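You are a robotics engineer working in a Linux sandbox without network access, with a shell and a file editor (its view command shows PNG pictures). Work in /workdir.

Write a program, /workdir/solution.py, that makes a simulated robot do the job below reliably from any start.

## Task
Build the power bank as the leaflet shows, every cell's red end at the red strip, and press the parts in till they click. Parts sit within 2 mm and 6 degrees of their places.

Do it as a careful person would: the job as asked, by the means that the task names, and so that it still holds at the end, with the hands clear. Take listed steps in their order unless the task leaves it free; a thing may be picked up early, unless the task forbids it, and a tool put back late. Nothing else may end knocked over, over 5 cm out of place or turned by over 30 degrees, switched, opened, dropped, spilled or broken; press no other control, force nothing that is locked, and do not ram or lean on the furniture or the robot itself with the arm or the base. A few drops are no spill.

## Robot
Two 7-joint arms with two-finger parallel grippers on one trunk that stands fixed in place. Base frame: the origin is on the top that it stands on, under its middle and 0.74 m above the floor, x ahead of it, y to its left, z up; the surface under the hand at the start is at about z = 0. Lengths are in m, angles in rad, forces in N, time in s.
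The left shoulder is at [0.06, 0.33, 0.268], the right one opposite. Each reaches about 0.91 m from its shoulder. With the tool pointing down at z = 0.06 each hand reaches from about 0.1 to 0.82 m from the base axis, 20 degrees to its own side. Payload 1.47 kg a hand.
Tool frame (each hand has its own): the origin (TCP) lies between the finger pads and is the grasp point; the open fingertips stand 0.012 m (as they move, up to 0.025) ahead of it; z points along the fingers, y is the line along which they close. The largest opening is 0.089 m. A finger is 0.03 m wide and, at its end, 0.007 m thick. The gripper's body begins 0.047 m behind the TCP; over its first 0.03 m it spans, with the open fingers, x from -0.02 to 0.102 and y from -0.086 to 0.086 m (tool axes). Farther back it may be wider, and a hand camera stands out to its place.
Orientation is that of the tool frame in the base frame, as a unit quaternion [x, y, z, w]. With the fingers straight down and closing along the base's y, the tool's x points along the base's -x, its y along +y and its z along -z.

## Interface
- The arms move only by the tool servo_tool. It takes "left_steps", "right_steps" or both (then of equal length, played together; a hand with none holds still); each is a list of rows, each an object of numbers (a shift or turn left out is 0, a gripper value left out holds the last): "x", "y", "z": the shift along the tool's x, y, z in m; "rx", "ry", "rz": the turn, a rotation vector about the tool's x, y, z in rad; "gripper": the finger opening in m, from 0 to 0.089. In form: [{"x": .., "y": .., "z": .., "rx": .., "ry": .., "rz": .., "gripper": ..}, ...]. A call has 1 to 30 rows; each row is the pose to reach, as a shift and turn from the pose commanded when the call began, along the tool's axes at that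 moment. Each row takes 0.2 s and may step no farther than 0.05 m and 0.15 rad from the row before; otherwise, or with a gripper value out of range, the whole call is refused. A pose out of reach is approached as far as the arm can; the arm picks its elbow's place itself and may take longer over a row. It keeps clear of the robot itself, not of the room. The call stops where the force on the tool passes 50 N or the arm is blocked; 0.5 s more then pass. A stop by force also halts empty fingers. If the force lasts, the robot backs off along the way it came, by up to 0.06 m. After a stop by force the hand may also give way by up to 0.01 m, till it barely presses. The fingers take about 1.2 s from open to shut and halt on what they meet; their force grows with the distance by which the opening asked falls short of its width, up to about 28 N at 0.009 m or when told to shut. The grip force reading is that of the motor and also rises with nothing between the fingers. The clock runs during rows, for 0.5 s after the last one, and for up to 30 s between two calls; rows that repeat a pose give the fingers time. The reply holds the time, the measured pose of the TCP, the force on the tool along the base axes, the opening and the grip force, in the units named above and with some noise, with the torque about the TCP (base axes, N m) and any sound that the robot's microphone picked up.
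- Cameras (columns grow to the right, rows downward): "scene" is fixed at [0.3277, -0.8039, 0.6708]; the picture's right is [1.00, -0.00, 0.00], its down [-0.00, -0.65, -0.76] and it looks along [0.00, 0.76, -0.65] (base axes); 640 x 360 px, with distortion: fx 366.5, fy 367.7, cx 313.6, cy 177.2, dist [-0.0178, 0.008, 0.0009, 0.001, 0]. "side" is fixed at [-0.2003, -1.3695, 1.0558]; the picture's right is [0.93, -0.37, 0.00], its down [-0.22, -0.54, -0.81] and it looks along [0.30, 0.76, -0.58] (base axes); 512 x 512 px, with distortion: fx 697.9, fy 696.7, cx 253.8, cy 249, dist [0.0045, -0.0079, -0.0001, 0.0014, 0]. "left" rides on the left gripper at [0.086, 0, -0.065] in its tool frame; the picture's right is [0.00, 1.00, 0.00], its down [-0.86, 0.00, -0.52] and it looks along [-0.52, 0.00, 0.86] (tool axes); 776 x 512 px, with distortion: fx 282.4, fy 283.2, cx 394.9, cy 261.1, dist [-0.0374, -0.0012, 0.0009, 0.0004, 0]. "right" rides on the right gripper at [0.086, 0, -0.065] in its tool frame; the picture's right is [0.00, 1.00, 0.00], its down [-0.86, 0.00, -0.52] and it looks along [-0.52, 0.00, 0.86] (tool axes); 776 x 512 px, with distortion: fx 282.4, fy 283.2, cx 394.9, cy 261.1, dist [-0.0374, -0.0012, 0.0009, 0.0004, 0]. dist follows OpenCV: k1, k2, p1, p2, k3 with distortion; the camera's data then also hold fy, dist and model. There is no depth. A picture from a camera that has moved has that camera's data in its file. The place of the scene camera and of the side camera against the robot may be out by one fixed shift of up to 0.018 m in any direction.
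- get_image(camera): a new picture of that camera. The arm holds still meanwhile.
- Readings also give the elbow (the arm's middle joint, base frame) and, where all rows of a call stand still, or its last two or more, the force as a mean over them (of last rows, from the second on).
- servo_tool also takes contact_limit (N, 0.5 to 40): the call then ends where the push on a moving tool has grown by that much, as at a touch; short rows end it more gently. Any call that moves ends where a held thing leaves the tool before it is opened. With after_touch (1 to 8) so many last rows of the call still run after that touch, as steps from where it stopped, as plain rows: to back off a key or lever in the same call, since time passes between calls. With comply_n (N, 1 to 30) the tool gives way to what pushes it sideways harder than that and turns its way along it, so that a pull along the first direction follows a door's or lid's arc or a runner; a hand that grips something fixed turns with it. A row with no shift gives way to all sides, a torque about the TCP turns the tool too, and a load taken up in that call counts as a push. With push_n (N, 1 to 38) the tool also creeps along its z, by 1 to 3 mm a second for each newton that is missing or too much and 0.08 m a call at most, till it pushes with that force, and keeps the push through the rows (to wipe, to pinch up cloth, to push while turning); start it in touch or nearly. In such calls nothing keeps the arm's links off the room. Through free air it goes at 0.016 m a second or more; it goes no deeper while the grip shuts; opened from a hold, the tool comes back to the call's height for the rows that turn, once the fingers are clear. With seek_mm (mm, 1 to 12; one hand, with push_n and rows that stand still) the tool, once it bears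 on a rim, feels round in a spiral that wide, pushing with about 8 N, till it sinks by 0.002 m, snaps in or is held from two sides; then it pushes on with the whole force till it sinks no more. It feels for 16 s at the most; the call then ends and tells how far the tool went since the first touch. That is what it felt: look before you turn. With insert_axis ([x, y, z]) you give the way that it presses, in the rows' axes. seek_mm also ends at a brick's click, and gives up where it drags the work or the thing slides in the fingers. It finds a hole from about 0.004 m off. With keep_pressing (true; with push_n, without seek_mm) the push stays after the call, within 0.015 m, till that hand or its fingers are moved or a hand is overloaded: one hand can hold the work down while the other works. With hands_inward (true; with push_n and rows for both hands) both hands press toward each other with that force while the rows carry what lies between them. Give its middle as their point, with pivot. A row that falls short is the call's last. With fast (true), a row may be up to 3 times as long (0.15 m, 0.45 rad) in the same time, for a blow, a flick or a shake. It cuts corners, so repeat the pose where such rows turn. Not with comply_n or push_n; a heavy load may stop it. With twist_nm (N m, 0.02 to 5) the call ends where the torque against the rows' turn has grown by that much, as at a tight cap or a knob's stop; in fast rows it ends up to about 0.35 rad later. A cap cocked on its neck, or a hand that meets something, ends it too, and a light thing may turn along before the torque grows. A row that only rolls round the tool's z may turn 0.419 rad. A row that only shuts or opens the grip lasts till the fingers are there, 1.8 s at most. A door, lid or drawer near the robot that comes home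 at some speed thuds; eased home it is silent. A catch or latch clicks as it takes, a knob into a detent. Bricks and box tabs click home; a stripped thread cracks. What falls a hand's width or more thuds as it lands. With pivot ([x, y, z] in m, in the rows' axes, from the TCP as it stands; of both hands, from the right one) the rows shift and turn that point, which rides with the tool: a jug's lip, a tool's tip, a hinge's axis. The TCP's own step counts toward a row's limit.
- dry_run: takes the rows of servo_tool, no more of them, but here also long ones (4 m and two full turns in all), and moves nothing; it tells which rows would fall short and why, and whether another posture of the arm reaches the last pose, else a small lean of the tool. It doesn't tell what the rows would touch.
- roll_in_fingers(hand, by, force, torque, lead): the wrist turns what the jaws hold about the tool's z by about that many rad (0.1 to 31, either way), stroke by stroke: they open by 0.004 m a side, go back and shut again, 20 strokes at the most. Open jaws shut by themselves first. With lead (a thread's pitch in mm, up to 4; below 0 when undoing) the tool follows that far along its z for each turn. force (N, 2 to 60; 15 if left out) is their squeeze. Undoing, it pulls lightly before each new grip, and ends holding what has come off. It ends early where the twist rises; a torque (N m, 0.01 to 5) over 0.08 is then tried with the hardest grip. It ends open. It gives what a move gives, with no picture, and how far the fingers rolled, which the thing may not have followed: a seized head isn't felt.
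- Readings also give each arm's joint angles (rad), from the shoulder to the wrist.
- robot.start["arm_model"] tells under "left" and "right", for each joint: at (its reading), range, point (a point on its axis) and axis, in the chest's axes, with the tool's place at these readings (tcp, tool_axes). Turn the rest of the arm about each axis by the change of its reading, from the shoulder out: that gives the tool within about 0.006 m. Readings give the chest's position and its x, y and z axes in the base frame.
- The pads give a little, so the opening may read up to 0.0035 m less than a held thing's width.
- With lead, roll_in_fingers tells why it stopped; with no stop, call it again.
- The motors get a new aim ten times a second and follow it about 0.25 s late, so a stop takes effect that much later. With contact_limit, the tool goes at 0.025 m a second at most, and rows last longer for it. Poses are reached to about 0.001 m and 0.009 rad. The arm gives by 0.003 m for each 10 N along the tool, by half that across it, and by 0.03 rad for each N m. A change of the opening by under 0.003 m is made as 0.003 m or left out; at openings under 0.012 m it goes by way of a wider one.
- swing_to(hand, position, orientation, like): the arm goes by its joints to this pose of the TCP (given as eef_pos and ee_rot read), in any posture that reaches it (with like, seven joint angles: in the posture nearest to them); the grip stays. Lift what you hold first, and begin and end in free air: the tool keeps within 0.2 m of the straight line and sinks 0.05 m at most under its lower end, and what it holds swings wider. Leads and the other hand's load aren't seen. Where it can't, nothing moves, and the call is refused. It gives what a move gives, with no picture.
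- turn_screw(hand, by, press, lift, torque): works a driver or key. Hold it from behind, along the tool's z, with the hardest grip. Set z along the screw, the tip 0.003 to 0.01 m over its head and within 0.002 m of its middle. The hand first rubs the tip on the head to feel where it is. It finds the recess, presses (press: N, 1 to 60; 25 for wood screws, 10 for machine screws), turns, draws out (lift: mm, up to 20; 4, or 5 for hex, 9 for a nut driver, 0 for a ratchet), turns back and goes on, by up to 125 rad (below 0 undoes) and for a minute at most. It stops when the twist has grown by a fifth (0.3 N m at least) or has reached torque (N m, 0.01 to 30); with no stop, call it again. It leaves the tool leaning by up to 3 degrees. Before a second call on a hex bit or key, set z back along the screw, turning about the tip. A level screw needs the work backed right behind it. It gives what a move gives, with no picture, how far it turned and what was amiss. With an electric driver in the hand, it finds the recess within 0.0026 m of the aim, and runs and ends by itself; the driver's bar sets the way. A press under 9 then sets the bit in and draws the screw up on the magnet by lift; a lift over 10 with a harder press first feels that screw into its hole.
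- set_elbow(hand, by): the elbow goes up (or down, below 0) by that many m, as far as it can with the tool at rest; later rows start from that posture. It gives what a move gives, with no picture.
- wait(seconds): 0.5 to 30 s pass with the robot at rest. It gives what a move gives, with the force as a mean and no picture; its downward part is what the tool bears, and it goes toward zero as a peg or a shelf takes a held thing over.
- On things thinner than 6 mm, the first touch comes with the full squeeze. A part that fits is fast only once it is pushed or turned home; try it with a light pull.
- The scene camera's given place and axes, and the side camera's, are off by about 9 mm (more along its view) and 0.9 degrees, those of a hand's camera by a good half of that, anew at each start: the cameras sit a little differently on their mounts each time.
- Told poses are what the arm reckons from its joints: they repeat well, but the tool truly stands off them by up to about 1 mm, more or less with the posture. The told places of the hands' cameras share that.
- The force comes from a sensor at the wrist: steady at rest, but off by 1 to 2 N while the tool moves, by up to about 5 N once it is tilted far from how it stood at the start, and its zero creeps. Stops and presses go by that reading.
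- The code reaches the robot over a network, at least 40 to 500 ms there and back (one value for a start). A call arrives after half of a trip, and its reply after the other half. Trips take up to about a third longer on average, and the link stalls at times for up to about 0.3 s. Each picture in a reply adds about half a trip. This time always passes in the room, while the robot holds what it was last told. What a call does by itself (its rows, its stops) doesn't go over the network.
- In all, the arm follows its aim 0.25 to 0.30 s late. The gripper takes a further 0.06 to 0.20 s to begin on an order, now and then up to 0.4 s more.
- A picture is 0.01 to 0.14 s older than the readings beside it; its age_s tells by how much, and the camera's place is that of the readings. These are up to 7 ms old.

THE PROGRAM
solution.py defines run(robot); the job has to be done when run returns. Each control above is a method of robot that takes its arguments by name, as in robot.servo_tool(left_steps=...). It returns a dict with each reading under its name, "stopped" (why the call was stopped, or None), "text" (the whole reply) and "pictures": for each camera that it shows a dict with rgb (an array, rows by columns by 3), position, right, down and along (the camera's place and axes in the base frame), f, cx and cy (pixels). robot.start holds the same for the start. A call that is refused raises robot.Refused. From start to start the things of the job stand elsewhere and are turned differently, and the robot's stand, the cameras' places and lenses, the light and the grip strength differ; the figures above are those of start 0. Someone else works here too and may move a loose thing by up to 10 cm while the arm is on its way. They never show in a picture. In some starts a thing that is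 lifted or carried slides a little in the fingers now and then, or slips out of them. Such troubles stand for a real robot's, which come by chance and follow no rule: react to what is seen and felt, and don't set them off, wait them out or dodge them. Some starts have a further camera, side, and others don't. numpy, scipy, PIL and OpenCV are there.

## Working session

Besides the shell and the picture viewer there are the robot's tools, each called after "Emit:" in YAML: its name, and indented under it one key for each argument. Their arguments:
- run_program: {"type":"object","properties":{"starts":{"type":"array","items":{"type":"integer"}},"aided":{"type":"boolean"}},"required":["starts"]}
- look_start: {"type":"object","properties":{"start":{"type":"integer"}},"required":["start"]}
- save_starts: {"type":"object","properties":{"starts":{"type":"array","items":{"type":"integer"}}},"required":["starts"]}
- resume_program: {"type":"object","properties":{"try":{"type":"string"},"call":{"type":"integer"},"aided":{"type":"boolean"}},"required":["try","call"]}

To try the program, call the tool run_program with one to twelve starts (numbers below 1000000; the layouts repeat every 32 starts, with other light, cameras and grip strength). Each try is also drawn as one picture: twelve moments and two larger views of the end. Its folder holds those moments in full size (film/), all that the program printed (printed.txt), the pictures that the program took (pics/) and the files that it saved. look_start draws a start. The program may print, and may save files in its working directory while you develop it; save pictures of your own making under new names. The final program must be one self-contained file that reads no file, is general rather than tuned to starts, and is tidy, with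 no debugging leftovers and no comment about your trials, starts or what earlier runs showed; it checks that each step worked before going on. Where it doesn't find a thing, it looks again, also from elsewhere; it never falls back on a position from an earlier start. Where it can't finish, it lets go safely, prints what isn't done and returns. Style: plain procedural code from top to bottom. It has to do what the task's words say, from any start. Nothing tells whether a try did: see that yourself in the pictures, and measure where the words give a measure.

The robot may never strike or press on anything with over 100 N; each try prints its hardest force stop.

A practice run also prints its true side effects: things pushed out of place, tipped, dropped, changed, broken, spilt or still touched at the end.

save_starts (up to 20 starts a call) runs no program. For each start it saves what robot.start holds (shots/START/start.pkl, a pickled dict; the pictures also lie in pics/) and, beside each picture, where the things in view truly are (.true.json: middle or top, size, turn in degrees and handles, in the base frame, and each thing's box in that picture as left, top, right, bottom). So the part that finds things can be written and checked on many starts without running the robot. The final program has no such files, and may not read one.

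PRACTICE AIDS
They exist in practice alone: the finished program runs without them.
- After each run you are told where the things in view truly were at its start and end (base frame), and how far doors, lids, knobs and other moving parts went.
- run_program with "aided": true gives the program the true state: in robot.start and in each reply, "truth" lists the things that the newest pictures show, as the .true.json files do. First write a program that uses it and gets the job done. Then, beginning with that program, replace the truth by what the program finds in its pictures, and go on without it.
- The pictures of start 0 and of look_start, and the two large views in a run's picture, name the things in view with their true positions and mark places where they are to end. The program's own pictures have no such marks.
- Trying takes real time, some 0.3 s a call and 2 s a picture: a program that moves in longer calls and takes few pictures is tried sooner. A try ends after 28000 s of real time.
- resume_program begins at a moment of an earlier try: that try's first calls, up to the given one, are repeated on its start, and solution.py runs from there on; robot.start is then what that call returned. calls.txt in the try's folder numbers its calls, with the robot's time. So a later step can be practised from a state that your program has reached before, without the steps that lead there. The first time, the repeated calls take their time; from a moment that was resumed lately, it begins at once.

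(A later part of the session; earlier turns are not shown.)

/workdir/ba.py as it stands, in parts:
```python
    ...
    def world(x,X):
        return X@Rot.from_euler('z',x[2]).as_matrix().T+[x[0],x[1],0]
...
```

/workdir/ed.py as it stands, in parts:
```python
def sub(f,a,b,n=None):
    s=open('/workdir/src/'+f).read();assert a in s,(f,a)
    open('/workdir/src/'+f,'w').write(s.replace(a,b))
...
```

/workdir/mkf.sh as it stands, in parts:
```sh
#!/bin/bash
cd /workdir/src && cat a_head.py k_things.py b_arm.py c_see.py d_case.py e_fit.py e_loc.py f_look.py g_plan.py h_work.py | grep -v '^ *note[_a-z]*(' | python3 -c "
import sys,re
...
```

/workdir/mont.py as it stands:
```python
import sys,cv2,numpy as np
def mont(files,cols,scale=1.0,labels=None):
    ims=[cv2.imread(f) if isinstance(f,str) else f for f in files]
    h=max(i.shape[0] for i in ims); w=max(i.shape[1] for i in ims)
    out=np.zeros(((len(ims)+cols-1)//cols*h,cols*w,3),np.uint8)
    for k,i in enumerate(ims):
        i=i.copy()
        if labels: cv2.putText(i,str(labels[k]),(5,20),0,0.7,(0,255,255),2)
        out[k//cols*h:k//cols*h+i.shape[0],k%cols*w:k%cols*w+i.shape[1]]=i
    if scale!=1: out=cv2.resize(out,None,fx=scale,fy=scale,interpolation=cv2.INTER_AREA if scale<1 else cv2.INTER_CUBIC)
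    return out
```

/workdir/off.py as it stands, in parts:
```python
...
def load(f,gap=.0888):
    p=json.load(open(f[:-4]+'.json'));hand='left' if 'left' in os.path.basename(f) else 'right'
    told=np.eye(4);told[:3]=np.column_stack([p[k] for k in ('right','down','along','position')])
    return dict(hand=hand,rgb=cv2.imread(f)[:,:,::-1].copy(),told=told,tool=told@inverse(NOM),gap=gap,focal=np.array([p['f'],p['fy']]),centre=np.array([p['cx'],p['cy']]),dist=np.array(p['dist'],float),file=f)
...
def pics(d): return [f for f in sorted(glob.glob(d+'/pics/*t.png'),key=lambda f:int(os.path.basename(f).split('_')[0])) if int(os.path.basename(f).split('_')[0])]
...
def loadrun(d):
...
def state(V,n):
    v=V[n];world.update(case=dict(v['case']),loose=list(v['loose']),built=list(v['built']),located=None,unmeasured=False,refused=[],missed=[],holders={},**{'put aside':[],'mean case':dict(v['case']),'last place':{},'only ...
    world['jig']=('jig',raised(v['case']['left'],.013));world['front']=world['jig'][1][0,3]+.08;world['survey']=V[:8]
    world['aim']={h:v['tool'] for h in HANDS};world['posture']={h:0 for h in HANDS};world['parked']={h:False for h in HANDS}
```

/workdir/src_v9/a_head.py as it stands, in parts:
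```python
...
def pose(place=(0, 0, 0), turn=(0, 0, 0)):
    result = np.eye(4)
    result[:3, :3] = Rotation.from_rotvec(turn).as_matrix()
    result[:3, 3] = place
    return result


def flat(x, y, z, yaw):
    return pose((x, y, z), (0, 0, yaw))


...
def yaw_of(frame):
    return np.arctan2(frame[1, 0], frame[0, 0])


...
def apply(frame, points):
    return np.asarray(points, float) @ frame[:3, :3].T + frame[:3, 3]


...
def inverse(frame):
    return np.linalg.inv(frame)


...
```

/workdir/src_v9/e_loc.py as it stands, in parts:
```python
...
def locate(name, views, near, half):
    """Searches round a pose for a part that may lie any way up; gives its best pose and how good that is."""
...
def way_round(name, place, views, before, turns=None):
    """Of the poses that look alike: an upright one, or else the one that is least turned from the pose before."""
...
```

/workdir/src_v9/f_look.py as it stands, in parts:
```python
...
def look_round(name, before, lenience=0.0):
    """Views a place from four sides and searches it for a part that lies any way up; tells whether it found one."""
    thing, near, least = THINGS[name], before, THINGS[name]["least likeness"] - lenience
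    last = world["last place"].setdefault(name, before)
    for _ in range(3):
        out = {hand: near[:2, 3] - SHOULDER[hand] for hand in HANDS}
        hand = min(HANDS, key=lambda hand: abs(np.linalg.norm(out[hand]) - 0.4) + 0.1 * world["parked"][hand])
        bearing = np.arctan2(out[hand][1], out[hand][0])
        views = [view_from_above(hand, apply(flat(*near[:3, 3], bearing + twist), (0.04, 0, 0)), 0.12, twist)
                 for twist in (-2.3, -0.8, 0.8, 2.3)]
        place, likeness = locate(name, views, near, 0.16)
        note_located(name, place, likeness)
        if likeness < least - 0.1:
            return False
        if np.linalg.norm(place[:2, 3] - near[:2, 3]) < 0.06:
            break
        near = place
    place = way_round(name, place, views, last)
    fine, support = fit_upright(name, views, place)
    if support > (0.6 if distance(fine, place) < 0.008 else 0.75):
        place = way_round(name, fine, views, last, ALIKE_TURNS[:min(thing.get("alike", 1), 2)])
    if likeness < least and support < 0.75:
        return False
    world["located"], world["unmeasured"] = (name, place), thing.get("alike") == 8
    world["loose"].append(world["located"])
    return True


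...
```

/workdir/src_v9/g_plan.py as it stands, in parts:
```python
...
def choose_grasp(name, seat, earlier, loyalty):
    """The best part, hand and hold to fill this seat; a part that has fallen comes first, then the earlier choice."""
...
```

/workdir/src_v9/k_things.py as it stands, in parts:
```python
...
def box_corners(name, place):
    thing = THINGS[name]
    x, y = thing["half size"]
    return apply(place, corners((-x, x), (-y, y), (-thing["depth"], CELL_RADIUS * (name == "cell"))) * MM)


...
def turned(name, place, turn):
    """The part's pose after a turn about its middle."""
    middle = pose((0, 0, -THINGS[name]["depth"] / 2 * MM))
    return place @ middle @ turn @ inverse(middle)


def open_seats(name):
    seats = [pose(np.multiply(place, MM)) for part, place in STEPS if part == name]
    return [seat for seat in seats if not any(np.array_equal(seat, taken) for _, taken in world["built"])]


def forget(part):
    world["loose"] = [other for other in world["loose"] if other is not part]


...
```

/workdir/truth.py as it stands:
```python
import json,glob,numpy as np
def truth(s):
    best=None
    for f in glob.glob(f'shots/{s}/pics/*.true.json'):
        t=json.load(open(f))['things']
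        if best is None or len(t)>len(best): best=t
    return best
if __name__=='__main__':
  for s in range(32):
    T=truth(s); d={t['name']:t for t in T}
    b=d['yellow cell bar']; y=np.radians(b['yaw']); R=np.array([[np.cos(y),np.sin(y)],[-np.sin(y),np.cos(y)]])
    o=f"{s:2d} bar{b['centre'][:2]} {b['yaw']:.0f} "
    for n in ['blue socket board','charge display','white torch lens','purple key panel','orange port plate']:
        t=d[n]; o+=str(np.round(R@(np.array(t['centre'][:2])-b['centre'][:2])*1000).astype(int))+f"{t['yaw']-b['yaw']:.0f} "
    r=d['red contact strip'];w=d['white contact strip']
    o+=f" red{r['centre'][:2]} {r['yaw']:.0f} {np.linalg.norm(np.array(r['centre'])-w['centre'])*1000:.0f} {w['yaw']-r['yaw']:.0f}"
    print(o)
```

Emit:
resume_program:
  try: "050_start144"
  call: 123

```text
start 144: the program ran to its end; ended at 195 s after 2 calls; force stops 0; side effects: pb minus is still touched; picture: runs/052_start144/film.png
truly, at the start (base frame, m): red contact strip middle [0.485, 0.237, 0.013], turned -83.0 degrees; white contact strip middle [0.445, 0.232, 0.013], turned -83.0 degrees; orange port plate middle [0.212, -0.51, 0.014], turned -95.0 degrees; white torch lens middle [0.214, -0.405, 0.014], turned -95.0 degrees; purple key panel middle [0.21, -0.457, 0.014], turned -95.0 degrees; green round cell middle [0.331, 0.425, 0.009], turned -125.0 degrees; green round cell middle [0.317, 0.302, 0.014], turned 97.0 degrees; green round cell middle [0.078, 0.162, 0.009], turned 161.0 degrees; green round cell middle [0.312, 0.254, 0.016], turned 123.0 degrees; green round cell middle [0.33, 0.2, 0.014], turned 97.0 degrees; green round cell middle [0.176, 0.109, 0.009], turned -109.0 degrees; green round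 cell middle [0.244, -0.01, 0.009], turned 176.0 degrees; green round cell middle [0.185, -0.003, 0.009], turned -135.0 degrees; blue socket board middle [0.223, -0.3, 0.02], turned -95.0 degrees; charge display middle [0.219, -0.355, 0.014], turned -95.0 degrees; yellow cell bar middle [0.277, -0.405, 0.016], turned -95.0 degrees
truly, at the end (base frame, m): red contact strip middle [0.355, -0.102, 0.024], turned -90.0 degrees; white contact strip middle [0.446, 0.232, 0.013], turned -83.0 degrees; orange port plate middle [0.212, -0.51, 0.014], turned -95.0 degrees; white torch lens middle [0.214, -0.405, 0.014], turned -95.0 degrees; purple key panel middle [0.21, -0.457, 0.014], turned -95.0 degrees; green round cell middle [0.331, 0.425, 0.009], turned -125.0 degrees; green round cell middle [0.317, 0.302, 0.014], turned 97.0 degrees; green round cell middle [0.078, 0.162, 0.009], turned 161.0 degrees; green round cell middle [0.312, 0.254, 0.016], turned 123.0 degrees; green round cell middle [0.33, 0.2, 0.014], turned 97.0 degrees; green round cell middle [0.176, 0.109, 0.009], turned -109.0 degrees; green round cell middle [0.244, -0.01, 0.009], turned 176.0 degrees; green round cell middle [0.185, -0.003, 0.009], turned -135.0 degrees; blue socket board middle [0.223, -0.3, 0.02], turned -95.0 degrees; charge display middle [0.219, -0.355, 0.014], turned -95.0 degrees; yellow cell bar middle [0.277, -0.405, 0.016], turned -95.0 degrees
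clock: 194.9
left_eef_pos: [0.4456, 0.2312, 0.0393]
left_ee_rot: [0.749, -0.662, -0.001, 0.001]
left_wrist_force: [-2.1, -0.8, 0.6]
left_mean force: [-1.18, -0.56, 0.69]
left_ft_torque: [0.05, -0.01, 0.03]
left_opening: 0.0041
left_gripper_force: 25.6
left_joint angles: [-0.017, 0.141, 0.26, 2.51, -0.073, 0.497, -1.143]
left_elbow: [0.152, 0.318, 0.551]
left joints allow a turn about the tool's z of: [2.618, -4.363]
```

Emit:
resume_program:
  try: "050_start144"
  call: 125

```text
start 144: the program ran to its end; ended at 198 s after 2 calls; force stops 0; side effects: pb minus is still touched; picture: runs/053_start144/film.png
truly, at the start (base frame, m): red contact strip middle [0.485, 0.237, 0.013], turned -83.0 degrees; white contact strip middle [0.445, 0.232, 0.013], turned -83.0 degrees; orange port plate middle [0.212, -0.51, 0.014], turned -95.0 degrees; white torch lens middle [0.214, -0.405, 0.014], turned -95.0 degrees; purple key panel middle [0.21, -0.457, 0.014], turned -95.0 degrees; green round cell middle [0.331, 0.425, 0.009], turned -125.0 degrees; green round cell middle [0.317, 0.302, 0.014], turned 97.0 degrees; green round cell middle [0.078, 0.162, 0.009], turned 161.0 degrees; green round cell middle [0.312, 0.254, 0.016], turned 123.0 degrees; green round cell middle [0.33, 0.2, 0.014], turned 97.0 degrees; green round cell middle [0.176, 0.109, 0.009], turned -109.0 degrees; green round cell middle [0.244, -0.01, 0.009], turned 176.0 degrees; green round cell middle [0.185, -0.003, 0.009], turned -135.0 degrees; blue socket board middle [0.223, -0.3, 0.02], turned -95.0 degrees; charge display middle [0.219, -0.355, 0.014], turned -95.0 degrees; yellow cell bar middle [0.277, -0.405, 0.016], turned -95.0 degrees
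truly, at the end (base frame, m): red contact strip middle [0.355, -0.102, 0.024], turned -90.0 degrees; white contact strip middle [0.446, 0.232, 0.065], turned -83.0 degrees; orange port plate middle [0.212, -0.51, 0.014], turned -95.0 degrees; white torch lens middle [0.214, -0.405, 0.014], turned -95.0 degrees; purple key panel middle [0.21, -0.457, 0.014], turned -95.0 degrees; green round cell middle [0.331, 0.425, 0.009], turned -125.0 degrees; green round cell middle [0.317, 0.302, 0.014], turned 97.0 degrees; green round cell middle [0.078, 0.162, 0.009], turned 161.0 degrees; green round cell middle [0.312, 0.254, 0.016], turned 123.0 degrees; green round cell middle [0.33, 0.2, 0.014], turned 97.0 degrees; green round cell middle [0.176, 0.109, 0.009], turned -109.0 degrees; green round cell middle [0.244, -0.01, 0.009], turned 176.0 degrees; green round cell middle [0.185, -0.003, 0.009], turned -135.0 degrees; blue socket board middle [0.223, -0.3, 0.02], turned -95.0 degrees; charge display middle [0.219, -0.355, 0.014], turned -95.0 degrees; yellow cell bar middle [0.277, -0.405, 0.016], turned -95.0 degrees
clock: 197.7
left_eef_pos: [0.4457, 0.2314, 0.0922]
left_ee_rot: [0.749, -0.663, 0.0, 0.0]
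left_wrist_force: [0.0, -0.1, 0.1]
left_ft_torque: [0.01, -0.01, 0.02]
left_opening: 0.0041
left_gripper_force: 25.6
left_joint angles: [-0.023, -0.007, 0.274, 2.487, 0.003, 0.661, -1.201]
left_elbow: [0.1089, 0.317, 0.561]
left joints allow a turn about the tool's z of: [1.745, -4.189]
```

Emit:
resume_program:
  try: "050_start144"
  call: 126

```text
start 144: the program ran to its end; ended at 199 s after 2 calls; force stops 0; side effects: pb minus is still touched; picture: runs/054_start144/film.png
truly, at the start (base frame, m): red contact strip middle [0.485, 0.237, 0.013], turned -83.0 degrees; white contact strip middle [0.445, 0.232, 0.013], turned -83.0 degrees; orange port plate middle [0.212, -0.51, 0.014], turned -95.0 degrees; white torch lens middle [0.214, -0.405, 0.014], turned -95.0 degrees; purple key panel middle [0.21, -0.457, 0.014], turned -95.0 degrees; green round cell middle [0.331, 0.425, 0.009], turned -125.0 degrees; green round cell middle [0.317, 0.302, 0.014], turned 97.0 degrees; green round cell middle [0.078, 0.162, 0.009], turned 161.0 degrees; green round cell middle [0.312, 0.254, 0.016], turned 123.0 degrees; green round cell middle [0.33, 0.2, 0.014], turned 97.0 degrees; green round cell middle [0.176, 0.109, 0.009], turned -109.0 degrees; green round cell middle [0.244, -0.01, 0.009], turned 176.0 degrees; green round cell middle [0.185, -0.003, 0.009], turned -135.0 degrees; blue socket board middle [0.223, -0.3, 0.02], turned -95.0 degrees; charge display middle [0.219, -0.355, 0.014], turned -95.0 degrees; yellow cell bar middle [0.277, -0.405, 0.016], turned -95.0 degrees
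truly, at the end (base frame, m): red contact strip middle [0.355, -0.102, 0.024], turned -90.0 degrees; white contact strip middle [0.446, 0.232, 0.083], turned -83.0 degrees; orange port plate middle [0.212, -0.51, 0.014], turned -95.0 degrees; white torch lens middle [0.214, -0.405, 0.014], turned -95.0 degrees; purple key panel middle [0.21, -0.457, 0.014], turned -95.0 degrees; green round cell middle [0.331, 0.425, 0.009], turned -125.0 degrees; green round cell middle [0.317, 0.302, 0.014], turned 97.0 degrees; green round cell middle [0.078, 0.162, 0.009], turned 161.0 degrees; green round cell middle [0.312, 0.254, 0.016], turned 123.0 degrees; green round cell middle [0.33, 0.2, 0.014], turned 97.0 degrees; green round cell middle [0.176, 0.109, 0.009], turned -109.0 degrees; green round cell middle [0.244, -0.01, 0.009], turned 176.0 degrees; green round cell middle [0.185, -0.003, 0.009], turned -135.0 degrees; blue socket board middle [0.223, -0.3, 0.02], turned -95.0 degrees; charge display middle [0.219, -0.355, 0.014], turned -95.0 degrees; yellow cell bar middle [0.277, -0.405, 0.016], turned -95.0 degrees
clock: 198.6
left_eef_pos: [0.446, 0.2311, 0.1097]
left_ee_rot: [0.749, -0.662, 0.0, 0.0]
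left_wrist_force: [0.8, 0.2, -0.3]
left_ft_torque: [-0.06, 0.12, 0.0]
left_opening: 0.0041
left_gripper_force: 25.6
left_joint angles: [-0.021, -0.049, 0.272, 2.47, 0.021, 0.719, -1.213]
left_elbow: [0.0959, 0.317, 0.563]
left joints allow a turn about the tool's z of: [1.745, -4.189]
```

```bash
cd /workdir && cat off.py; cat runs/050_start144/pics/151_left.json; ./mkd.sh t_drop.py; cat src/e_loc.py
```

```text
import glob,json,re,os,sys,time,pickle
for f in ('a_head','k_things','b_arm','c_see','d_case','e_fit','e_loc','f_look','g_plan','h_work'):
    if os.path.exists(f'/workdir/src/{f}.py'): exec(open(f'/workdir/src/{f}.py').read())
from mont import mont
from truth import truth
np.set_printoptions(precision=1,suppress=True,linewidth=220)
NOM=np.eye(4);_a=np.radians(31.0)
def load(f,gap=.0888):
    p=json.load(open(f[:-4]+'.json'));hand='left' if 'left' in os.path.basename(f) else 'right'
    told=np.eye(4);told[:3]=np.column_stack([p[k] for k in ('right','down','along','position')])
    return dict(hand=hand,rgb=cv2.imread(f)[:,:,::-1].copy(),told=told,tool=told@inverse(NOM),gap=gap,focal=np.array([p['f'],p['fy']]),centre=np.array([p['cx'],p['cy']]),dist=np.array(p['dist'],float),file=f)
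_s=pickle.load(open('/workdir/shots/7/start.pkl','rb'));_p=_s['pictures']['right']
_t=np.eye(4);_t[:3]=np.column_stack([_p[k] for k in ('right','down','along','position')])
NOM=inverse(pose(_s['right_eef_pos'],Rotation.from_quat(_s['right_ee_rot']).as_rotvec()))@_t
def pics(d): return [f for f in sorted(glob.glob(d+'/pics/*t.png'),key=lambda f:int(os.path.basename(f).split('_')[0])) if int(os.path.basename(f).split('_')[0])]
def bgr(v): return np.ascontiguousarray(v['rgb'][...,::-1])
NAMES={'red c':'red strip','white c':'white strip','blue':'board','charge':'display','orange':'plate','white t':'lens','purple':'key','green':'cell','yellow':'bar'}
def tposes(T):
    out=[]
    for t in T or []:
        n=[v for k,v in NAMES.items() if t['name'].startswith(k)]
        if n: out.append((n[0],flat(*t['centre'][:2],t['centre'][2] if n[0]=='cell' else THINGS[n[0]]['heights'][0]*MM,np.radians(t['yaw']))))
    return out
def loadrun(d):
    V=pickle.load(open(d+'/views.pkl','rb'));F=pics(d)
    for v,f in zip(V,F): v['rgb']=cv2.imread(f)[:,:,::-1].copy();v['file']=f
    V=V[:len(F)]
    world['mount']={h:np.zeros(6) for h in HANDS}
    world['table colour']={h:table_colour([v for v in V[:8] if v['hand']==h]) for h in HANDS}
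    for v in V: world['mount'][v['hand']]=v['mount']
    if d in DATA:
        if not os.path.exists(d+'/cal.pkl'):
            jig=find('jig',V[:8],(.28,0),(.2,.5))[0];C={}
            for h in HANDS:
                W=[v for v in V[8:18] if v['hand']==h]
                c=max((fit_case(W[0],fit_case(W[0],flat(*jig[:2,3],0,yaw_of(jig)+t),.014)[0],.003) for t in (0,np.pi)),key=lambda f:len(f[1]))[0]
                C[h]=calibrate(h,[(v,*fit_case(v,c,.003)[1:]) for v in W],c)
            pickle.dump((world['mount'],C),open(d+'/cal.pkl','wb'))
        world['mount'],world['case']=pickle.load(open(d+'/cal.pkl','rb'))
    return V
DATA=['runs/018_start26']+sorted(glob.glob('runs/019_*'))
def crop(v,P,half=50,k=3,gain=150):
    u=project(v,P[:3,3]).round().astype(int);i=np.clip(colours_of(v)*gain,0,255).astype(np.uint8)[...,::-1]
    i=cv2.copyMakeBorder(i,700,700,700,700,0)[700+u[1]-half:700+u[1]+half,700+u[0]-half:700+u[0]+half]
    return cv2.resize(i,None,fx=k,fy=k,interpolation=cv2.INTER_CUBIC),lambda p:(p-u+half+.5)*k-.5
LAST={}
def note_fit(name,seen,targets,P): LAST.update(seen=seen,targets=targets,P=P)
def drawfit(i,half=60,k=3,centre=None):
    v,_,_,pts,ac=LAST['seen'][i];t,sharp=LAST['targets'][i];P=LAST['P']
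    im,f=crop(v,P if centre is None else centre,half,k);im=np.ascontiguousarray(im);px=project(v,apply(P,pts));e=t-(px*ac).sum(1)
    for p,a,ee,s in zip(px,ac,e,sharp):
        cv2.circle(im,tuple((f(p)*16).astype(int)),20,(0,255,0) if s and abs(ee)<1.3 else (0,0,255),-1,cv2.LINE_AA,4)
    return im
SC=[]
def note_score(n,s,P): SC.append(s)
def drop(e):
    world['table colour']=e['tc'];world['mount']=e['mount'];v=e['views'][0];world['case']=v['case'];world['jig']=('jig',raised(v['case'][v['hand']],.013));world['loose']=list(v['loose']);world['built']=[];world['front']=world['jig'][1][0,3]+.08
    return [dict(v,rgb=cv2.imread(v['file'])[:,:,::-1].copy()) for v in e['views']]
def note(*a): print(*a)
def note_located(*a): pass
def note_close(*a): pass
def state(V,n):
    v=V[n];world.update(case=dict(v['case']),loose=list(v['loose']),built=list(v['built']),located=None,unmeasured=False,refused=[],missed=[],holders={},**{'put aside':[],'mean case':dict(v['case']),'last place':{},'only aside':False,'ruled out':[],'empty':[]},holds=world.get('holds',{}))
    world['jig']=('jig',raised(v['case']['left'],.013));world['front']=world['jig'][1][0,3]+.08;world['survey']=V[:8]
    world['aim']={h:v['tool'] for h in HANDS};world['posture']={h:0 for h in HANDS};world['parked']={h:False for h in HANDS}
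{"position": [0.3308, 0.1674, 0.184], "right": [-0.4844, 0.8749, -0.0015], "down": [0.7489, 0.4156, 0.5162], "along": [0.4522, 0.249, -0.8565], "f": 282.4, "cx": 394.9, "cy": 261.1, "fy": 283.2, "dist": [-0.0374, -0.0012, 0.0009, 0.0004, 0], "model": "radial", "age_s": 0.025}2079 ../solution.py
# ---------------------------------------------------------------- parts that lie any way up

FACES = [(axis, side) for axis in range(3) for side in (-1, 1)]


def spread(half, most):
    count = int(np.clip(half / 2.5, 1, most))
    return ((np.arange(count) + 0.5) / count * 2 - 1) * half


def painted_points(name):
    """Points on the part's faces: their places, normals and paints."""
    boxes, found = THINGS[name]["body"], []
    inside = lambda point, others, slack: any((np.abs(point - middle) < np.add(size, slack)).all()
                                              for _, size, middle in others)
    for number, (paint, half, centre) in enumerate(boxes):
        for axis, side in () if not paint else FACES if half[2] else FACES[-1:]:
            offsets = [[side * size] if k == axis else spread(size, 5) for k, size in enumerate(half)]
            for point in corners(*offsets) + centre:
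                if not (inside(point, boxes[number + 1:], 0.05) or inside(point, boxes[:1], -0.15)):
                    found.append((point * MM, np.eye(3)[axis] * side, paint))
    return map(np.array, zip(*found))


def outline_points(name):
    """Points on the part's edges, and the normals of the two faces that meet there."""
    _, half, centre = THINGS[name]["body"][0]
    found = []
    for first, second in itertools.combinations(FACES, 2):
        if first[0] != second[0]:
            normals = [np.eye(3)[axis] * side for axis, side in (first, second)]
            along = 3 - first[0] - second[0]
            found += [((centre + sum(normals) * half + np.eye(3)[along] * offset) * MM, *normals)
                      for offset in spread(half[along], 9)]
    return map(np.array, zip(*found))


def likeness_of(name, views, width):
    """Gives a function that rates poses of the part by the paints on its faces and the contrast across its outline.

    With a width of 1 mm for that outline any clear contrast counts alike; with less, the strongest counts most.
    """
    points, normals, paints = painted_points(name)
    rim, first, second = outline_points(name)
    kinds, shift = list(dict.fromkeys(paints)), (first + second) * width * MM
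    layers = []
    for view in views:
        colours = cv2.GaussianBlur(colours_of(view), (0, 0), 0.8 * width)
        shares = [np.abs(kind.startswith("not ") - share_of(kind.replace("not ", ""), colours)).astype(np.float32)
                  for kind in kinds]
        layers.append((np.log(colours + 0.1), unhidden(view, 0.003), shares))

    def likeness(places):
        sums, weights = np.zeros((2, len(places), len(kinds) + 2))
        for view, (logs, clear, shares) in zip(views, layers):
            eye, turns = apply_each(inverse(places), camera_of(view)[:3, 3]), places[:, :3, :3]
            if name == "cell":
                spins = Rotation.from_rotvec(np.arctan2(eye[:, :1], eye[:, 2:]) * (0, 1, 0)).as_matrix()
                turns, eye = turns @ spins, (eye[:, None] @ spins)[:, 0]
            seen = lambda local: project(view, local @ turns.transpose(0, 2, 1) + places[:, None, :3, 3])
            for k, kind in enumerate(kinds):
                pixels = seen(points[paints == kind])
                facing = eye @ normals[paints == kind].T / np.linalg.norm(eye, axis=1, keepdims=True)
                weight = np.maximum(facing - 0.15, 0) * sample(clear, pixels)
                sums[:, k] += (weight * sample(shares[k], pixels)).sum(1)
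                weights[:, k] += weight.sum(1)
            inner, outer = seen(rim - shift), seen(rim + shift)
            on_outline = (eye @ first.T - (rim * first).sum(1)) * (eye @ second.T - (rim * second).sum(1)) < 0
            weight = on_outline * sample(clear, outer)
            step = ((sample(logs, inner) - sample(logs, outer)) ** 2).sum(-1)
            sums[:, -2] += (weight * (step / (step + 0.02) if width == 1 else np.tanh(np.sqrt(step) / 0.6))).sum(1)
            sums[:, -1] += (weight * (sample(shares[0], inner) - sample(shares[0], outer))).sum(1)
            weights[:, -2:] += weight.sum(1, keepdims=True)
        weights[:, -2:] = np.maximum(weights[:, -2:], 0.8 * len(rim))
        means = (sums + 0.15) / (weights + 0.5)
        telling = THINGS[name].get("telling", 0) * (np.minimum(means[:, -3], 1.5 * means[:, 0]) - 0.3)
        return 0.25 * means[:, :-2].mean(1) + 0.1 * means[:, 0] + 0.45 * means[:, -2] + 0.2 * means[:, -1] + telling

    return likeness


def doubt_of(name, near):
    """Gives a function that rates how unlikely poses are: inside a thing, afloat, askew, or where grips met nothing."""
    _, half, centre = THINGS[name]["body"][0]
    inner, things, step = np.maximum(np.subtract(half, 2.5), 0), known_things(), 0.004
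    along_axes = [np.linspace(-size, size, 1 + int(size > 0) + 3 * int(size > 20)) for size in inner]
    core = (corners(*along_axes) + centre) * MM
    on_map = lambda points: np.clip((points[..., :2] - near[:2, 3]) / step + 50, 0, 100)
    tops, others = np.zeros((101, 101), np.float32), obstacles((name, near))
    np.maximum.at(tops, tuple(np.round(on_map(others)).astype(int).T[::-1]), others[:, 2])
    tops = cv2.dilate(tops, np.ones((5, 5)))

    def doubt(places):
        points = core @ places[:, :3, :3].transpose(0, 2, 1) + places[:, None, :3, 3]
        within = (points[..., 2] < 0) | ~on_bench(points, 0.012)
        for other, place in things:
            _, size, middle = THINGS[other]["body"][0]
            within |= in_box(points, place, np.add(size, 1), middle)
        afloat = np.clip((points[..., 2] - sample(tops, on_map(points))).min(1) - 0.008, 0, 0.015)
        askew = np.minimum(np.arccos(np.abs(places[:, 2, :3]).max(1).clip(0, 1)), 0.3) * (name != "cell")
        apart = [np.maximum(np.abs(apply_each(inverse(places), tips) / MM - centre) - half, 0)
                 for tips in world["empty"]]
        empty = sum(np.exp(-np.square(way / 30).sum(1)) for way in apart)
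        return 0.6 * within.mean(1) + 5 * afloat + 0.17 * askew + 0.045 * np.minimum(empty, 2)

    return doubt


def first_guesses(name, views, near, half, paint, count, random):
    """Poses that put this paint of the part where the views show such paint next to an edge."""
    points, _, paints = painted_points(name)
    spots = np.concatenate([grid(flat(*near[:2, 3], height * MM, 0), (half, half), 2.5 * MM)
                            for height in range(3, 46, 6)])
    evidence, total = 0, 0.5
    for view in views:
        colours = cv2.GaussianBlur(colours_of(view), (0, 0), 0.8)
        step = cv2.morphologyEx(np.log(colours + 0.1), cv2.MORPH_GRADIENT, np.ones((5, 5))).max(-1)
        pixels, clear = project(view, spots), unhidden(view, 0.003)
        evidence += sample((share_of(paint, colours) * step / (step + 0.15) * clear).astype(np.float32), pixels)
        total += sample(clear, pixels)
    spots, odds = spots.reshape(-1, 3), (evidence / total).ravel().astype(float) ** 6 + 1e-12
    odds *= on_bench(spots, 0.02) + 1e-9
    for other, place in known_things():
        _, size, centre = THINGS[other]["body"][0]
        odds[in_box(spots, place, np.add(size, 5), centre)] *= 1e-3
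    odds /= 1 + (np.linalg.norm(spots[:, :2] - near[:2, 3], axis=1) / 0.06) ** 2
    upward = np.array(THINGS[name]["body"][0][1])[[2, 2, 1, 1, 0, 0]]
    rests = np.array([(0, 0, 0), (2, 0, 0), (1, 0, 0), (-1, 0, 0), (0, 1, 0), (0, -1, 0)]) * np.pi / 2
    likely = (upward < 15) / upward * [2, 1, 1, 1, 1, 1]
    yaws = yaw_of(near) + random.normal(size=(count, 1)) * random.choice([0.25, 2], (count, 1))
    turns = (Rotation.from_rotvec(random.normal(size=(count, 3)) * 0.1) * Rotation.from_rotvec(yaws * (0, 0, 1))
             * Rotation.from_rotvec(random.choice(rests, count, p=likely / likely.sum())))
    on_table, on_part = random.choice(spots, count, p=odds / odds.sum()), random.choice(points[paints == paint], count)
    return many_poses(on_table - turns.apply(on_part), turns)


def many_poses(places, turns):
    poses = np.tile(np.eye(4), (len(places), 1, 1))
    poses[:, :3, :3], poses[:, :3, 3] = turns.as_matrix(), places
    return poses


def improve(name, places, merit, stages, random):
    """Lets the best poses try random changes, stage by stage fewer poses and smaller changes."""
    _, size, centre = THINGS[name]["body"][0]
    levers = np.sqrt(np.sum(np.square(size)) - np.square(size))
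    rate = lambda poses: np.concatenate([merit(some) for some in np.array_split(poses, len(poses) // 300 + 1)])
    scores = rate(places)
    for keep, brood, rounds, step in stages:
        best = np.argsort(-scores)[:keep]
        places, scores = places[best], scores[best]
        for _ in range(rounds):
            change = random.standard_t(3, (keep * brood, 6)) * step * (random.random((keep * brood, 6)) < 0.5)
            turns = Rotation.from_rotvec(change[:, 3:] / levers)
            shifts = change[:, :3] * np.maximum(np.divide(size, 25), 1) + centre - turns.apply(centre)
            tried = np.repeat(places, brood, 0) @ many_poses(shifts * MM, turns)
            rated = rate(tried).reshape(keep, brood)
            better = rated.max(1) > scores
            places[better] = tried.reshape(keep, brood, 4, 4)[np.arange(keep), rated.argmax(1)][better]
            scores = np.maximum(scores, rated.max(1))
    return places[scores.argmax()], scores.max()


def locate(name, views, near, half):
    """Searches round a pose for a part that may lie any way up; gives its best pose and how good that is."""
    random, doubt = np.random.default_rng(len(views)), doubt_of(name, near)
    coarse, fine = likeness_of(name, views, 1), likeness_of(name, views, 0.6)
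    way = lambda poses: 0.5 * np.linalg.norm(poses[..., :2, 3] - near[:2, 3], axis=-1)
    stages, found = ((800, 2, 5, 3), (200, 4, 10, 2.5), (40, 12, 12, 1.5), (6, 50, 10, 0.7)), []
    for paint, _, _ in (THINGS[name]["body"][0], THINGS[name]["body"][-1]):
        guesses = np.r_[first_guesses(name, views, near, half, paint, 8000, random), [near] * 10]
        found.append(improve(name, guesses, lambda poses: coarse(poses) - doubt(poses) - way(poses), stages, random))
    place, score = max(found, key=lambda one: one[1])
    stages = ((8, 40, 12, 0.7), (2, 100, 10, 0.3))
    finer, _ = improve(name, np.array([place] * 8), lambda poses: fine(poses) - doubt(poses), stages, random)
    return finer, score + way(place)


def roughness(views, place, side):
    """How rough this side of a strip looks along its middle; 1 is between plain and set with contacts, or unseen."""
    face = place @ pose((0, side * 2 * MM, -8.5 * MM), (-side * np.pi / 2, 0, 0))
    points, found = grid(face, (0.075, 0.004), 0.5 * MM), [(0.3, 1.0)]
    for view in views:
        eye, pixels = apply(inverse(face), camera_of(view)[:3, 3]), project(view, points)
        clear = sample(unhidden(view, 0.006), pixels) > 0.99
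        logs = np.log(sample(colours_of(view), pixels).mean(-1) + 0.1)
        if clear.mean() > 0.5:
            found.append((eye[2] / np.linalg.norm(eye), np.abs(logs - cv2.blur(logs, (15, 1)))[clear].mean() / 0.02))
    return max(found)[1]


def way_round(name, place, views, before, turns=None):
    """Of the poses that look alike: an upright one, or else the one that is least turned from the pose before."""
    thing = THINGS[name]
    if name == "cell":
        return place @ pose(turn=(0, np.arctan2(place[2, 0], place[2, 2]), 0))

    def doubt(other):
        rough = np.clip(roughness(views, other, thing["contacts"]), 0.6, 2) if "contacts" in thing else 0
        return 4 * (other[2, 2] < 0.8) + np.linalg.norm(turn_of(inverse(before) @ other)) - 4 * rough

    return min((turned(name, place, turn) for turn in turns or ALIKE_TURNS[:thing.get("alike", 1)]), key=doubt)


def fit_upright(name, views, place):
    """Fits the rims of a part that is about upright; if it stands in a slot, it seemed higher than it is."""
    thing = THINGS[name]
    thin, long = np.argsort(thing["half size"])
    if not upright(place, 0.5 if thing["half size"][thin] < 3 else 0.07):
        return place, 0.0
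    unrolled = place @ pose(turn=np.eye(3)[long] * np.arctan2(place[2, thin], place[2, 2]) * (long - thin))
    lever = thing["half size"][long]
    search, doubt = np.array([[6 * MM, 6 * MM, 0, 0, 0, 3 / lever], [6 * MM, 6 * MM, 1.5 * MM, 1e-4, 1e-4, 0.2]])
    search[long], doubt[3 + thin] = max(lever / 5, 6) * MM, 0.015
    guesses = [raised(unrolled, -depth * MM) for depth in range(-2, int(thing["depth"]), 3)]
    fine, support = best_fit(name, views, guesses, search, doubt)
    note_close(name, 0, [(fine, support)])
    return flat(*fine[:3, 3], yaw_of(fine)) if upright(fine, 1.5 / lever) else fine, support
```

```bash
cd /workdir && export OMP_NUM_THREADS=1 && cat > t16.py <<'E'
from off import *
V=loadrun('runs/051_start144')
n=[i for i,v in enumerate(V) if v['tag']=='white strip'][-2]
state(V,n);world['mount']['left']=V[n]['mount']
print([(a,(b[:3,3]*1000).round(0)) for a,b in world['loose'] if 'strip' in a],len(world['built']))
white=[p for p in world['loose'] if p[0]=='white strip'][0];forget(white);before=white[1]
world['holders']={'white strip':flat(*before[:2,3],0,yaw_of(before)),'red strip':flat(.485,.237,0,yaw_of(before))}
F=[f for f in pics('runs/050_start144') if int(os.path.basename(f)[:3])>=151]
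world['last place']['white strip']=before;near=before
for k in range(0,50,5):
    views=[load(f) for f in F[k:k+4]]
    place,l=locate('white strip',views,near,.16);place=way_round('white strip',place,views,before);near=place
    c=apply(place,(0,0,-.0085));print(k//5,'%.2f'%l,c*1000,'yaw %.1f'%np.degrees(yaw_of(place)),'up',np.round(place[2,:3]*100))
    part=('white strip',place);world['located']=part;world['loose'].append(part)
    p=choose_grasp('white strip',open_seats('white strip')[0],None,1)
    t=p['tool'];print('   ',p['hand'],'cost %.1f room %.1f gap %.0f w%.0f'%(p['cost'],p['room'],p['gap']*1000,p['hold']['width']*1000),'tips',apply(t,(0,0,.025))*1000,'in part',apply(inverse(place)@t,(0,0,.025))*1000,'z',np.round(t[:3,2]*100),'thin',p['hold']['thin'])
    hv=load(F[k+4]);print('    hover',apply(hv['tool'],(0,0,.11))*1000,np.round(hv['tool'][:3,2]*100),'%.0f'%np.degrees(yaw_of(hv['tool'])))
    forget(part)
E
python3 t16.py
```

```text
[] 1Traceback (most recent call last):
  File "/workdir/t16.py", line 6, in <module>
    white=[p for p in world['loose'] if p[0]=='white strip'][0];forget(white);before=white[1]
          ~~~~~~~~~~~~~~~~~~~~~~~~~~~~~~~~~~~~~~~~~~~~~~~~~~^^^
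IndexError: list index out of range
```

```bash
cd /workdir && export OMP_NUM_THREADS=1 && sed -i "s/if v\['tag'\]=='white strip'\]\[-2\]/if v['tag']=='white strip'][2]/" t16.py && python3 t16.py
```

```text
[('white strip', array([446., 226.,  21.]))] 1
0 0.93 [460.5 233.6   7.5] yaw -82.6 up [  -0. -100.   -8.]
    left cost 13.8 room 58.1 gap 29 w17 tips [460.4 233.6   7. ] in part [-0.   0.5 -8.5] z [  -8.   -1. -100.] thin True
    hover [462.5 234.3   6.6] [  -9.   -1. -100.] 97
1 0.94 [458.2 232.6   7.4] yaw -82.9 up [   0. -100.   -8.]
    left cost 13.8 room 58.8 gap 29 w17 tips [458.1 232.5   7.1] in part [ 0.   0.3 -8.6] z [  -8.   -1. -100.] thin True
    hover [451.3 296.3   6.2] [  -9.   -1. -100.] 97
2 0.93 [454.9 232.9   7.5] yaw -82.8 up [ -1. -99. -10.]
    left cost 12.4 room 1.6 gap 25 w17 tips [462.9 169.6   7.6] in part [63.7 -0.5 -8.7] z [-10.  -1. -99.] thin True
    hover [462.6 168.9   7.8] [-13.  -1. -99.] -83
3 0.93 [454.8 232.8   7.5] yaw -82.6 up [ -0. -99. -12.]
    left cost 12.7 room 1.4 gap 25 w17 tips [463.  169.6   8. ] in part [63.7 -0.7 -8.7] z [-12.  -1. -99.] thin True
    hover [456.7 232.6   7.8] [-14.  -1. -99.] 97
4 0.93 [451.7 232.1   7.4] yaw -82.7 up [ -0. -99. -12.]
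    left cost 10.8 room 2.7 gap 29 w17 tips [459.7 168.8   7.9] in part [63.7 -0.5 -8.7] z [-12.  -1. -99.] thin True
    hover [445.5 295.9   7.8] [-12.  -1. -99.] 97
5 0.93 [448.2 231.4   7.3] yaw -82.4 up [ -0. -99. -16.]
    left cost 11.2 room 5.2 gap 29 w17 tips [456.5 168.2   8.6] in part [63.7 -1.4 -8.9] z [-16.  -2. -99.] thin True
    hover [450.  232.9   7.5] [-15.  -1. -99.] 98
6 0.94 [448.6 231.3   6.9] yaw -82.3 up [  0. -99. -12.]
    left cost 10.8 room 5.0 gap 29 w17 tips [457.  168.1   7.6] in part [63.8 -0.5 -8.7] z [-12.  -2. -99.] thin True
    hover [451.  230.7   7. ] [-11.  -2. -99.] 98
7 0.93 [445.6 231.3   7.4] yaw -82.4 up [  0. -99. -12.]
    left cost 10.8 room 5.4 gap 29 w17 tips [453.9 168.1   7.8] in part [63.8 -0.4 -8.7] z [-12.  -2. -99.] thin True
    hover [439.4 294.3   7.7] [-11.  -2. -99.] 98
8 0.93 [441.9 230.    7.4] yaw -82.0 up [  0. -99. -15.]
    left cost 10.9 room 4.6 gap 29 w17 tips [450.6 166.9   8.6] in part [63.8 -1.1 -8.8] z [-15.  -2. -99.] thin True
    hover [443.2 229.9   8.4] [-15.  -2. -99.] 98
9 0.93 [442.  230.6   7.1] yaw -82.1 up [  0. -99. -15.]
    left cost 11.0 room 5.2 gap 29 w17 tips [450.6 167.4   8.3] in part [63.8 -1.1 -8.8] z [-15.  -2. -99.] thin True
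    hover [444.6 230.3   6.7] [ -10.   -1. -100.] 98
```

```bash
cd /workdir && export OMP_NUM_THREADS=1 && cat > e2.py <<'E'
from ed import *
sub('e_loc.py','''def fit_upright(name, views, place):''','''def settled(name, place):
    """A flat part on the ground whose opposite edges seem about equally high is taken to lie level."""
    half, up = np.array([*THINGS[name]["half size"], THINGS[name]["depth"] / 2]), place[2, :3]
    if half.min() > 3 or abs(up[half.argmin()]) < 0.95 or box_corners(name, place)[:, 2].min() > 8 * MM:
        return place
    level = np.where((np.abs(up) * half < 2) & (half > 3), 0, up)
    return turned(name, place, pose(turn=np.cross(level / np.linalg.norm(level), up)))


def fit_upright(name, views, place):''')
sub('f_look.py','''    place = way_round(name, place, views, last)
''','''    place = way_round(name, settled(name, place), views, last)
''')
E
python3 e2.py && python3 t16.py >/dev/null; cat > t17.py <<'E'
from off import *
D=pickle.load(open('drops.pkl','rb'));print(len(D),D[0].keys())
E
python3 t17.py; grep -h 'located \(red strip\|white strip\|plate\|key\|lens\|bar\)' runs/0[34]*/notes.txt | grep true | sed 's/  */ /g; s/array//; s/np.float64//g' | awk '{print}' | grep -v 'tilt [0-9] ' | cut -c1-150 | tail -70
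```

```text
65 dict_keys(['run', 'name', 'at', 'c', 'info', 'views', 'tc', 'mount'])
 located plate s0.67 [329.8 137.6 10. ] yaw -106 tilt 75 ('true', ([330., 137., 9.]), -90.0, 82) view 127
 located plate s0.65 [330.1 137.5 10.3] yaw -108 tilt 74 ('true', ([330., 137., 9.]), -90.0, 82) view 139
 located plate s0.66 [329.9 137.5 10.2] yaw -106 tilt 75 ('true', ([330., 137., 9.]), -90.0, 82) view 143
 located plate s0.62 [330.7 138. 1.9] yaw -36 tilt 89 ('true', ([330., 137., 9.]), -90.0, 82) view 148
 located plate s0.61 [326.2 134. 2.2] yaw -129 tilt 90 ('true', ([330., 137., 9.]), -90.0, 82) view 160
 located plate s0.66 [330.1 137.1 9.3] yaw 94 tilt 83 ('true', ([330., 137., 9.]), -90.0, 82) view 164
 located plate s0.62 [329.9 136.8 10.4] yaw 76 tilt 75 ('true', ([330., 137., 9.]), -90.0, 82) view 168
 located white strip s0.73 [405.1 408.7 6.1] yaw -85 tilt 90 ('true', ([405., 408., 4.]), -86.0, 90) view 30
 located white strip s0.75 [406. 408.6 5.2] yaw -86 tilt 90 ('true', ([405., 408., 4.]), -86.0, 90) view 34
 located white strip s0.65 [421.2 271.7 0.8] yaw 94 tilt 90 ('true', ([420., 270., 2.]), 94.0, 90) view 39
 located plate s0.93 [ 141.8 -146.7 5.6] yaw -75 tilt 90 ('true', ([ 141., -148., 6.]), 71.0, 90) view 91
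 located plate s0.91 [ 450.8 -129.5 0.9] yaw -95 tilt 90 ('true', ([ 450., -129., 2.]), 146.0, 90) view 96
 located lens s0.75 [286.9 58.9 14. ] yaw -91 tilt 176 ('true', ([287., 58., 14.]), -38.0, 90) view 108
 located lens s0.84 [287.5 59.1 13.6] yaw -91 tilt 180 ('true', ([287., 58., 14.]), -38.0, 90) view 112
 located lens s0.69 [473.1 -44.2 8. ] yaw -150 tilt 90 ('true', ([473., -44., 10.]), 89.0, 180) view 120
 located bar s0.95 [312.8 299.3 37.3] yaw -90 tilt 12 ('true', ([312., 298., 37.]), -90.0, 16) view 211
 located bar s0.93 [307.2 299.2 37.6] yaw -90 tilt 161 ('true', ([307., 298., 38.]), -90.0, 19) view 216
 located bar s0.94 [307. 299.1 37.6] yaw -90 tilt 16 ('true', ([307., 298., 38.]), -90.0, 19) view 222
 located bar s0.91 [310.8 298.3 37.7] yaw -93 tilt 11 ('true', ([310., 297., 38.]), -93.0, 15) view 227
 located bar s0.91 [306. 298.4 37.2] yaw -91 tilt 12 ('true', ([306., 298., 37.]), -91.0, 15) view 233
 located plate s0.91 [ 269. -652.9 9.6] yaw 83 tilt 116 ('true', ([ 269., -653., 10.]), 83.0, 116) view 66
 located plate s0.93 [ 460. -330.4 1.2] yaw 14 tilt 90 ('true', ([ 460., -331., 2.]), 115.0, 90) view 71
 located plate s0.95 [ 460.1 -330.2 1.2] yaw 80 tilt 90 ('true', ([ 460., -331., 2.]), 115.0, 90) view 75
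 located plate s0.93 [ 464.5 -210.1 1.2] yaw -170 tilt 89 ('true', ([ 465., -211., 2.]), 178.0, 90) view 80
 located plate s0.95 [ 464.5 -210. 1.6] yaw 136 tilt 90 ('true', ([ 465., -211., 2.]), 178.0, 90) view 84
 located plate s0.94 [ 144.4 -111.8 1.3] yaw 147 tilt 90 ('true', ([ 146., -112., 2.]), 129.0, 90) view 89
 located plate s0.89 [ 149.7 -138.7 1.5] yaw -174 tilt 90 ('true', ([ 151., -138., 2.]), 12.0, 90) view 94
 located lens s0.83 [ 280.1 -542. 14.4] yaw 83 tilt 155 ('true', ([ 280., -542., 14.]), -97.0, 26) view 111
 located key s0.92 [ 305.7 -569.7 6.1] yaw 107 tilt 88 ('true', ([ 306., -570., 6.]), 107.0, 90) view 122
 located key s0.89 [168.1 -86.2 1.8] yaw -74 tilt 90 ('true', ([170., -86., 2.]), 107.0, 90) view 127
 located red strip s0.78 [353.9 -2.9 25.3] yaw -90 tilt 179 ('true', ([355., -2., 24.]), -90.0, 0) view 25
 located white strip s0.89 [291.9 -2.1 29.3] yaw -99 tilt 80 ('true', ([293., -3., 30.]), -99.0, 81) view 33
 located key s0.42 [ 323.3 -102.2 33.9] yaw -1 tilt 86 ('true', ([ 181., -349., 14.]), -100.0, 0) view 72
 located key s0.41 [295.5 -98.4 32.7] yaw -85 tilt 90 ('true', ([ 181., -349., 14.]), -100.0, 0) view 76
 located key s0.41 [ 322.1 -102.9 38.4] yaw -103 tilt 90 ('true', ([ 181., -349., 14.]), -100.0, 0) view 92
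 located key s0.36 [291.2 67.9 38.3] yaw -93 tilt 91 ('true', ([ 181., -349., 14.]), -100.0, 0) view 96
 located key s0.41 [ 295.6 -101.9 32.9] yaw -85 tilt 87 ('true', ([ 181., -349., 14.]), -100.0, 0) view 100
 located key s0.41 [290.1 -91.8 37.8] yaw 66 tilt 91 ('true', ([ 181., -349., 14.]), -100.0, 0) view 104
 located key s0.38 [361.7 -88.8 45.7] yaw 101 tilt 87 ('true', ([ 181., -349., 14.]), -100.0, 0) view 120
 located key s0.59 [ 182.2 -345.7 16.8] yaw -94 tilt 12 ('true', ([ 181., -349., 14.]), -100.0, 0) view 128
 located key s0.67 [ 179.1 -346.9 13.9] yaw -95 tilt 146 ('true', ([ 181., -349., 14.]), -100.0, 0) view 132
 located key s0.66 [ 179.4 -346.5 14.1] yaw -95 tilt 28 ('true', ([ 181., -349., 14.]), -100.0, 0) view 137
 located key s0.42 [295.8 -97.7 32.7] yaw -179 tilt 90 ('true', ([ 181., -349., 14.]), -100.0, 0) view 149
 located key s0.42 [296. -99.3 33.1] yaw -87 tilt 89 ('true', ([ 181., -349., 14.]), -100.0, 0) view 153
 located key s0.42 [ 323.7 -101.5 39.3] yaw -93 tilt 90 ('true', ([ 181., -349., 14.]), -100.0, 0) view 165
 located key s0.42 [ 293.8 -101.3 33.6] yaw -91 tilt 89 ('true', ([ 181., -349., 14.]), -100.0, 0) view 173
 located key s0.42 [ 320.7 -100.1 33.6] yaw -93 tilt 89 ('true', ([ 181., -349., 14.]), -100.0, 0) view 177
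 located key s0.38 [361.4 -89.2 45.4] yaw 126 tilt 89 ('true', ([ 181., -349., 14.]), -100.0, 0) view 193
 located key s0.37 [287.4 95. 16.6] yaw -174 tilt 90 ('true', ([ 181., -349., 14.]), -100.0, 0) view 197
 located key s0.58 [ 179.8 -349.8 14.6] yaw -101 tilt 25 ('true', ([ 181., -349., 14.]), -100.0, 0) view 201
 located key s0.63 [ 179.1 -349. 15.1] yaw -112 tilt 30 ('true', ([ 181., -349., 14.]), -100.0, 0) view 205
 located key s0.61 [ 179. -346.7 13.7] yaw -118 tilt 48 ('true', ([ 181., -349., 14.]), -100.0, 0) view 211
 located key s0.42 [ 321.5 -102.8 33.1] yaw -162 tilt 90 ('true', ([ 181., -349., 14.]), -100.0, 0) view 235
 located key s0.41 [ 319.7 -100.8 28.9] yaw 101 tilt 90 ('true', ([ 181., -349., 14.]), -100.0, 0) view 239
 located key s0.43 [ 323.3 -103.3 37.8] yaw -31 tilt 90 ('true', ([ 181., -349., 14.]), -100.0, 0) view 255
 located key s0.38 [291. 67.8 38.1] yaw -94 tilt 92 ('true', ([ 181., -349., 14.]), -100.0, 0) view 259
 located key s0.40 [ 295.8 -102. 32.8] yaw -85 tilt 87 ('true', ([ 181., -349., 14.]), -100.0, 0) view 263
 located key s0.41 [296.2 -97.9 33. ] yaw 1 tilt 90 ('true', ([ 181., -349., 14.]), -100.0, 0) view 267
 located key s0.35 [251.6 193.3 27.4] yaw -84 tilt 180 ('true', ([ 181., -349., 14.]), -100.0, 0) view 283
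 located key s0.70 [ 178.4 -347.6 13.4] yaw 16 tilt 90 ('true', ([ 181., -349., 14.]), -100.0, 0) view 287
 located key s0.79 [ 178.4 -347.6 12. ] yaw -34 tilt 90 ('true', ([ 181., -349., 14.]), -100.0, 0) view 291
 located key s0.41 [ 321.5 -101.2 33.7] yaw -71 tilt 90 ('true', ([ 181., -349., 14.]), -100.0, 0) view 295
 located plate s0.92 [ 330.4 -361.9 1.3] yaw 26 tilt 90 ('true', ([ 329., -363., 2.]), -86.0, 90) view 51
 located plate s0.94 [ 183.1 -103.8 1.6] yaw 88 tilt 90 ('true', ([ 183., -105., 2.]), 139.0, 90) view 56
 located red strip s0.79 [ 355.9 -201.6 32.8] yaw -90 tilt 151 ('true', ([ 357., -202., 33.]), -90.0, 33) view 24
 located red strip s0.79 [418.4 224.6 4.6] yaw -81 tilt 90 ('true', ([416., 225., 6.]), -81.0, 90) view 25
 located bar s0.95 [ 401.4 -155.5 0.8] yaw -97 tilt 179 ('true', ([ 401., -155., 2.]), -97.0, 180) view 138
 located bar s0.95 [ 401.1 -155.6 1.2] yaw -97 tilt 180 ('true', ([ 401., -155., 2.]), -97.0, 180) view 149
 located bar s0.96 [428. -83.4 1.2] yaw -89 tilt 180 ('true', ([428., -83., 2.]), -89.0, 0) view 180
 located bar s0.98 [320.5 -1. 35.3] yaw -90 tilt 180 ('true', ([321., -1., 35.]), -90.0, 180) view 119
```

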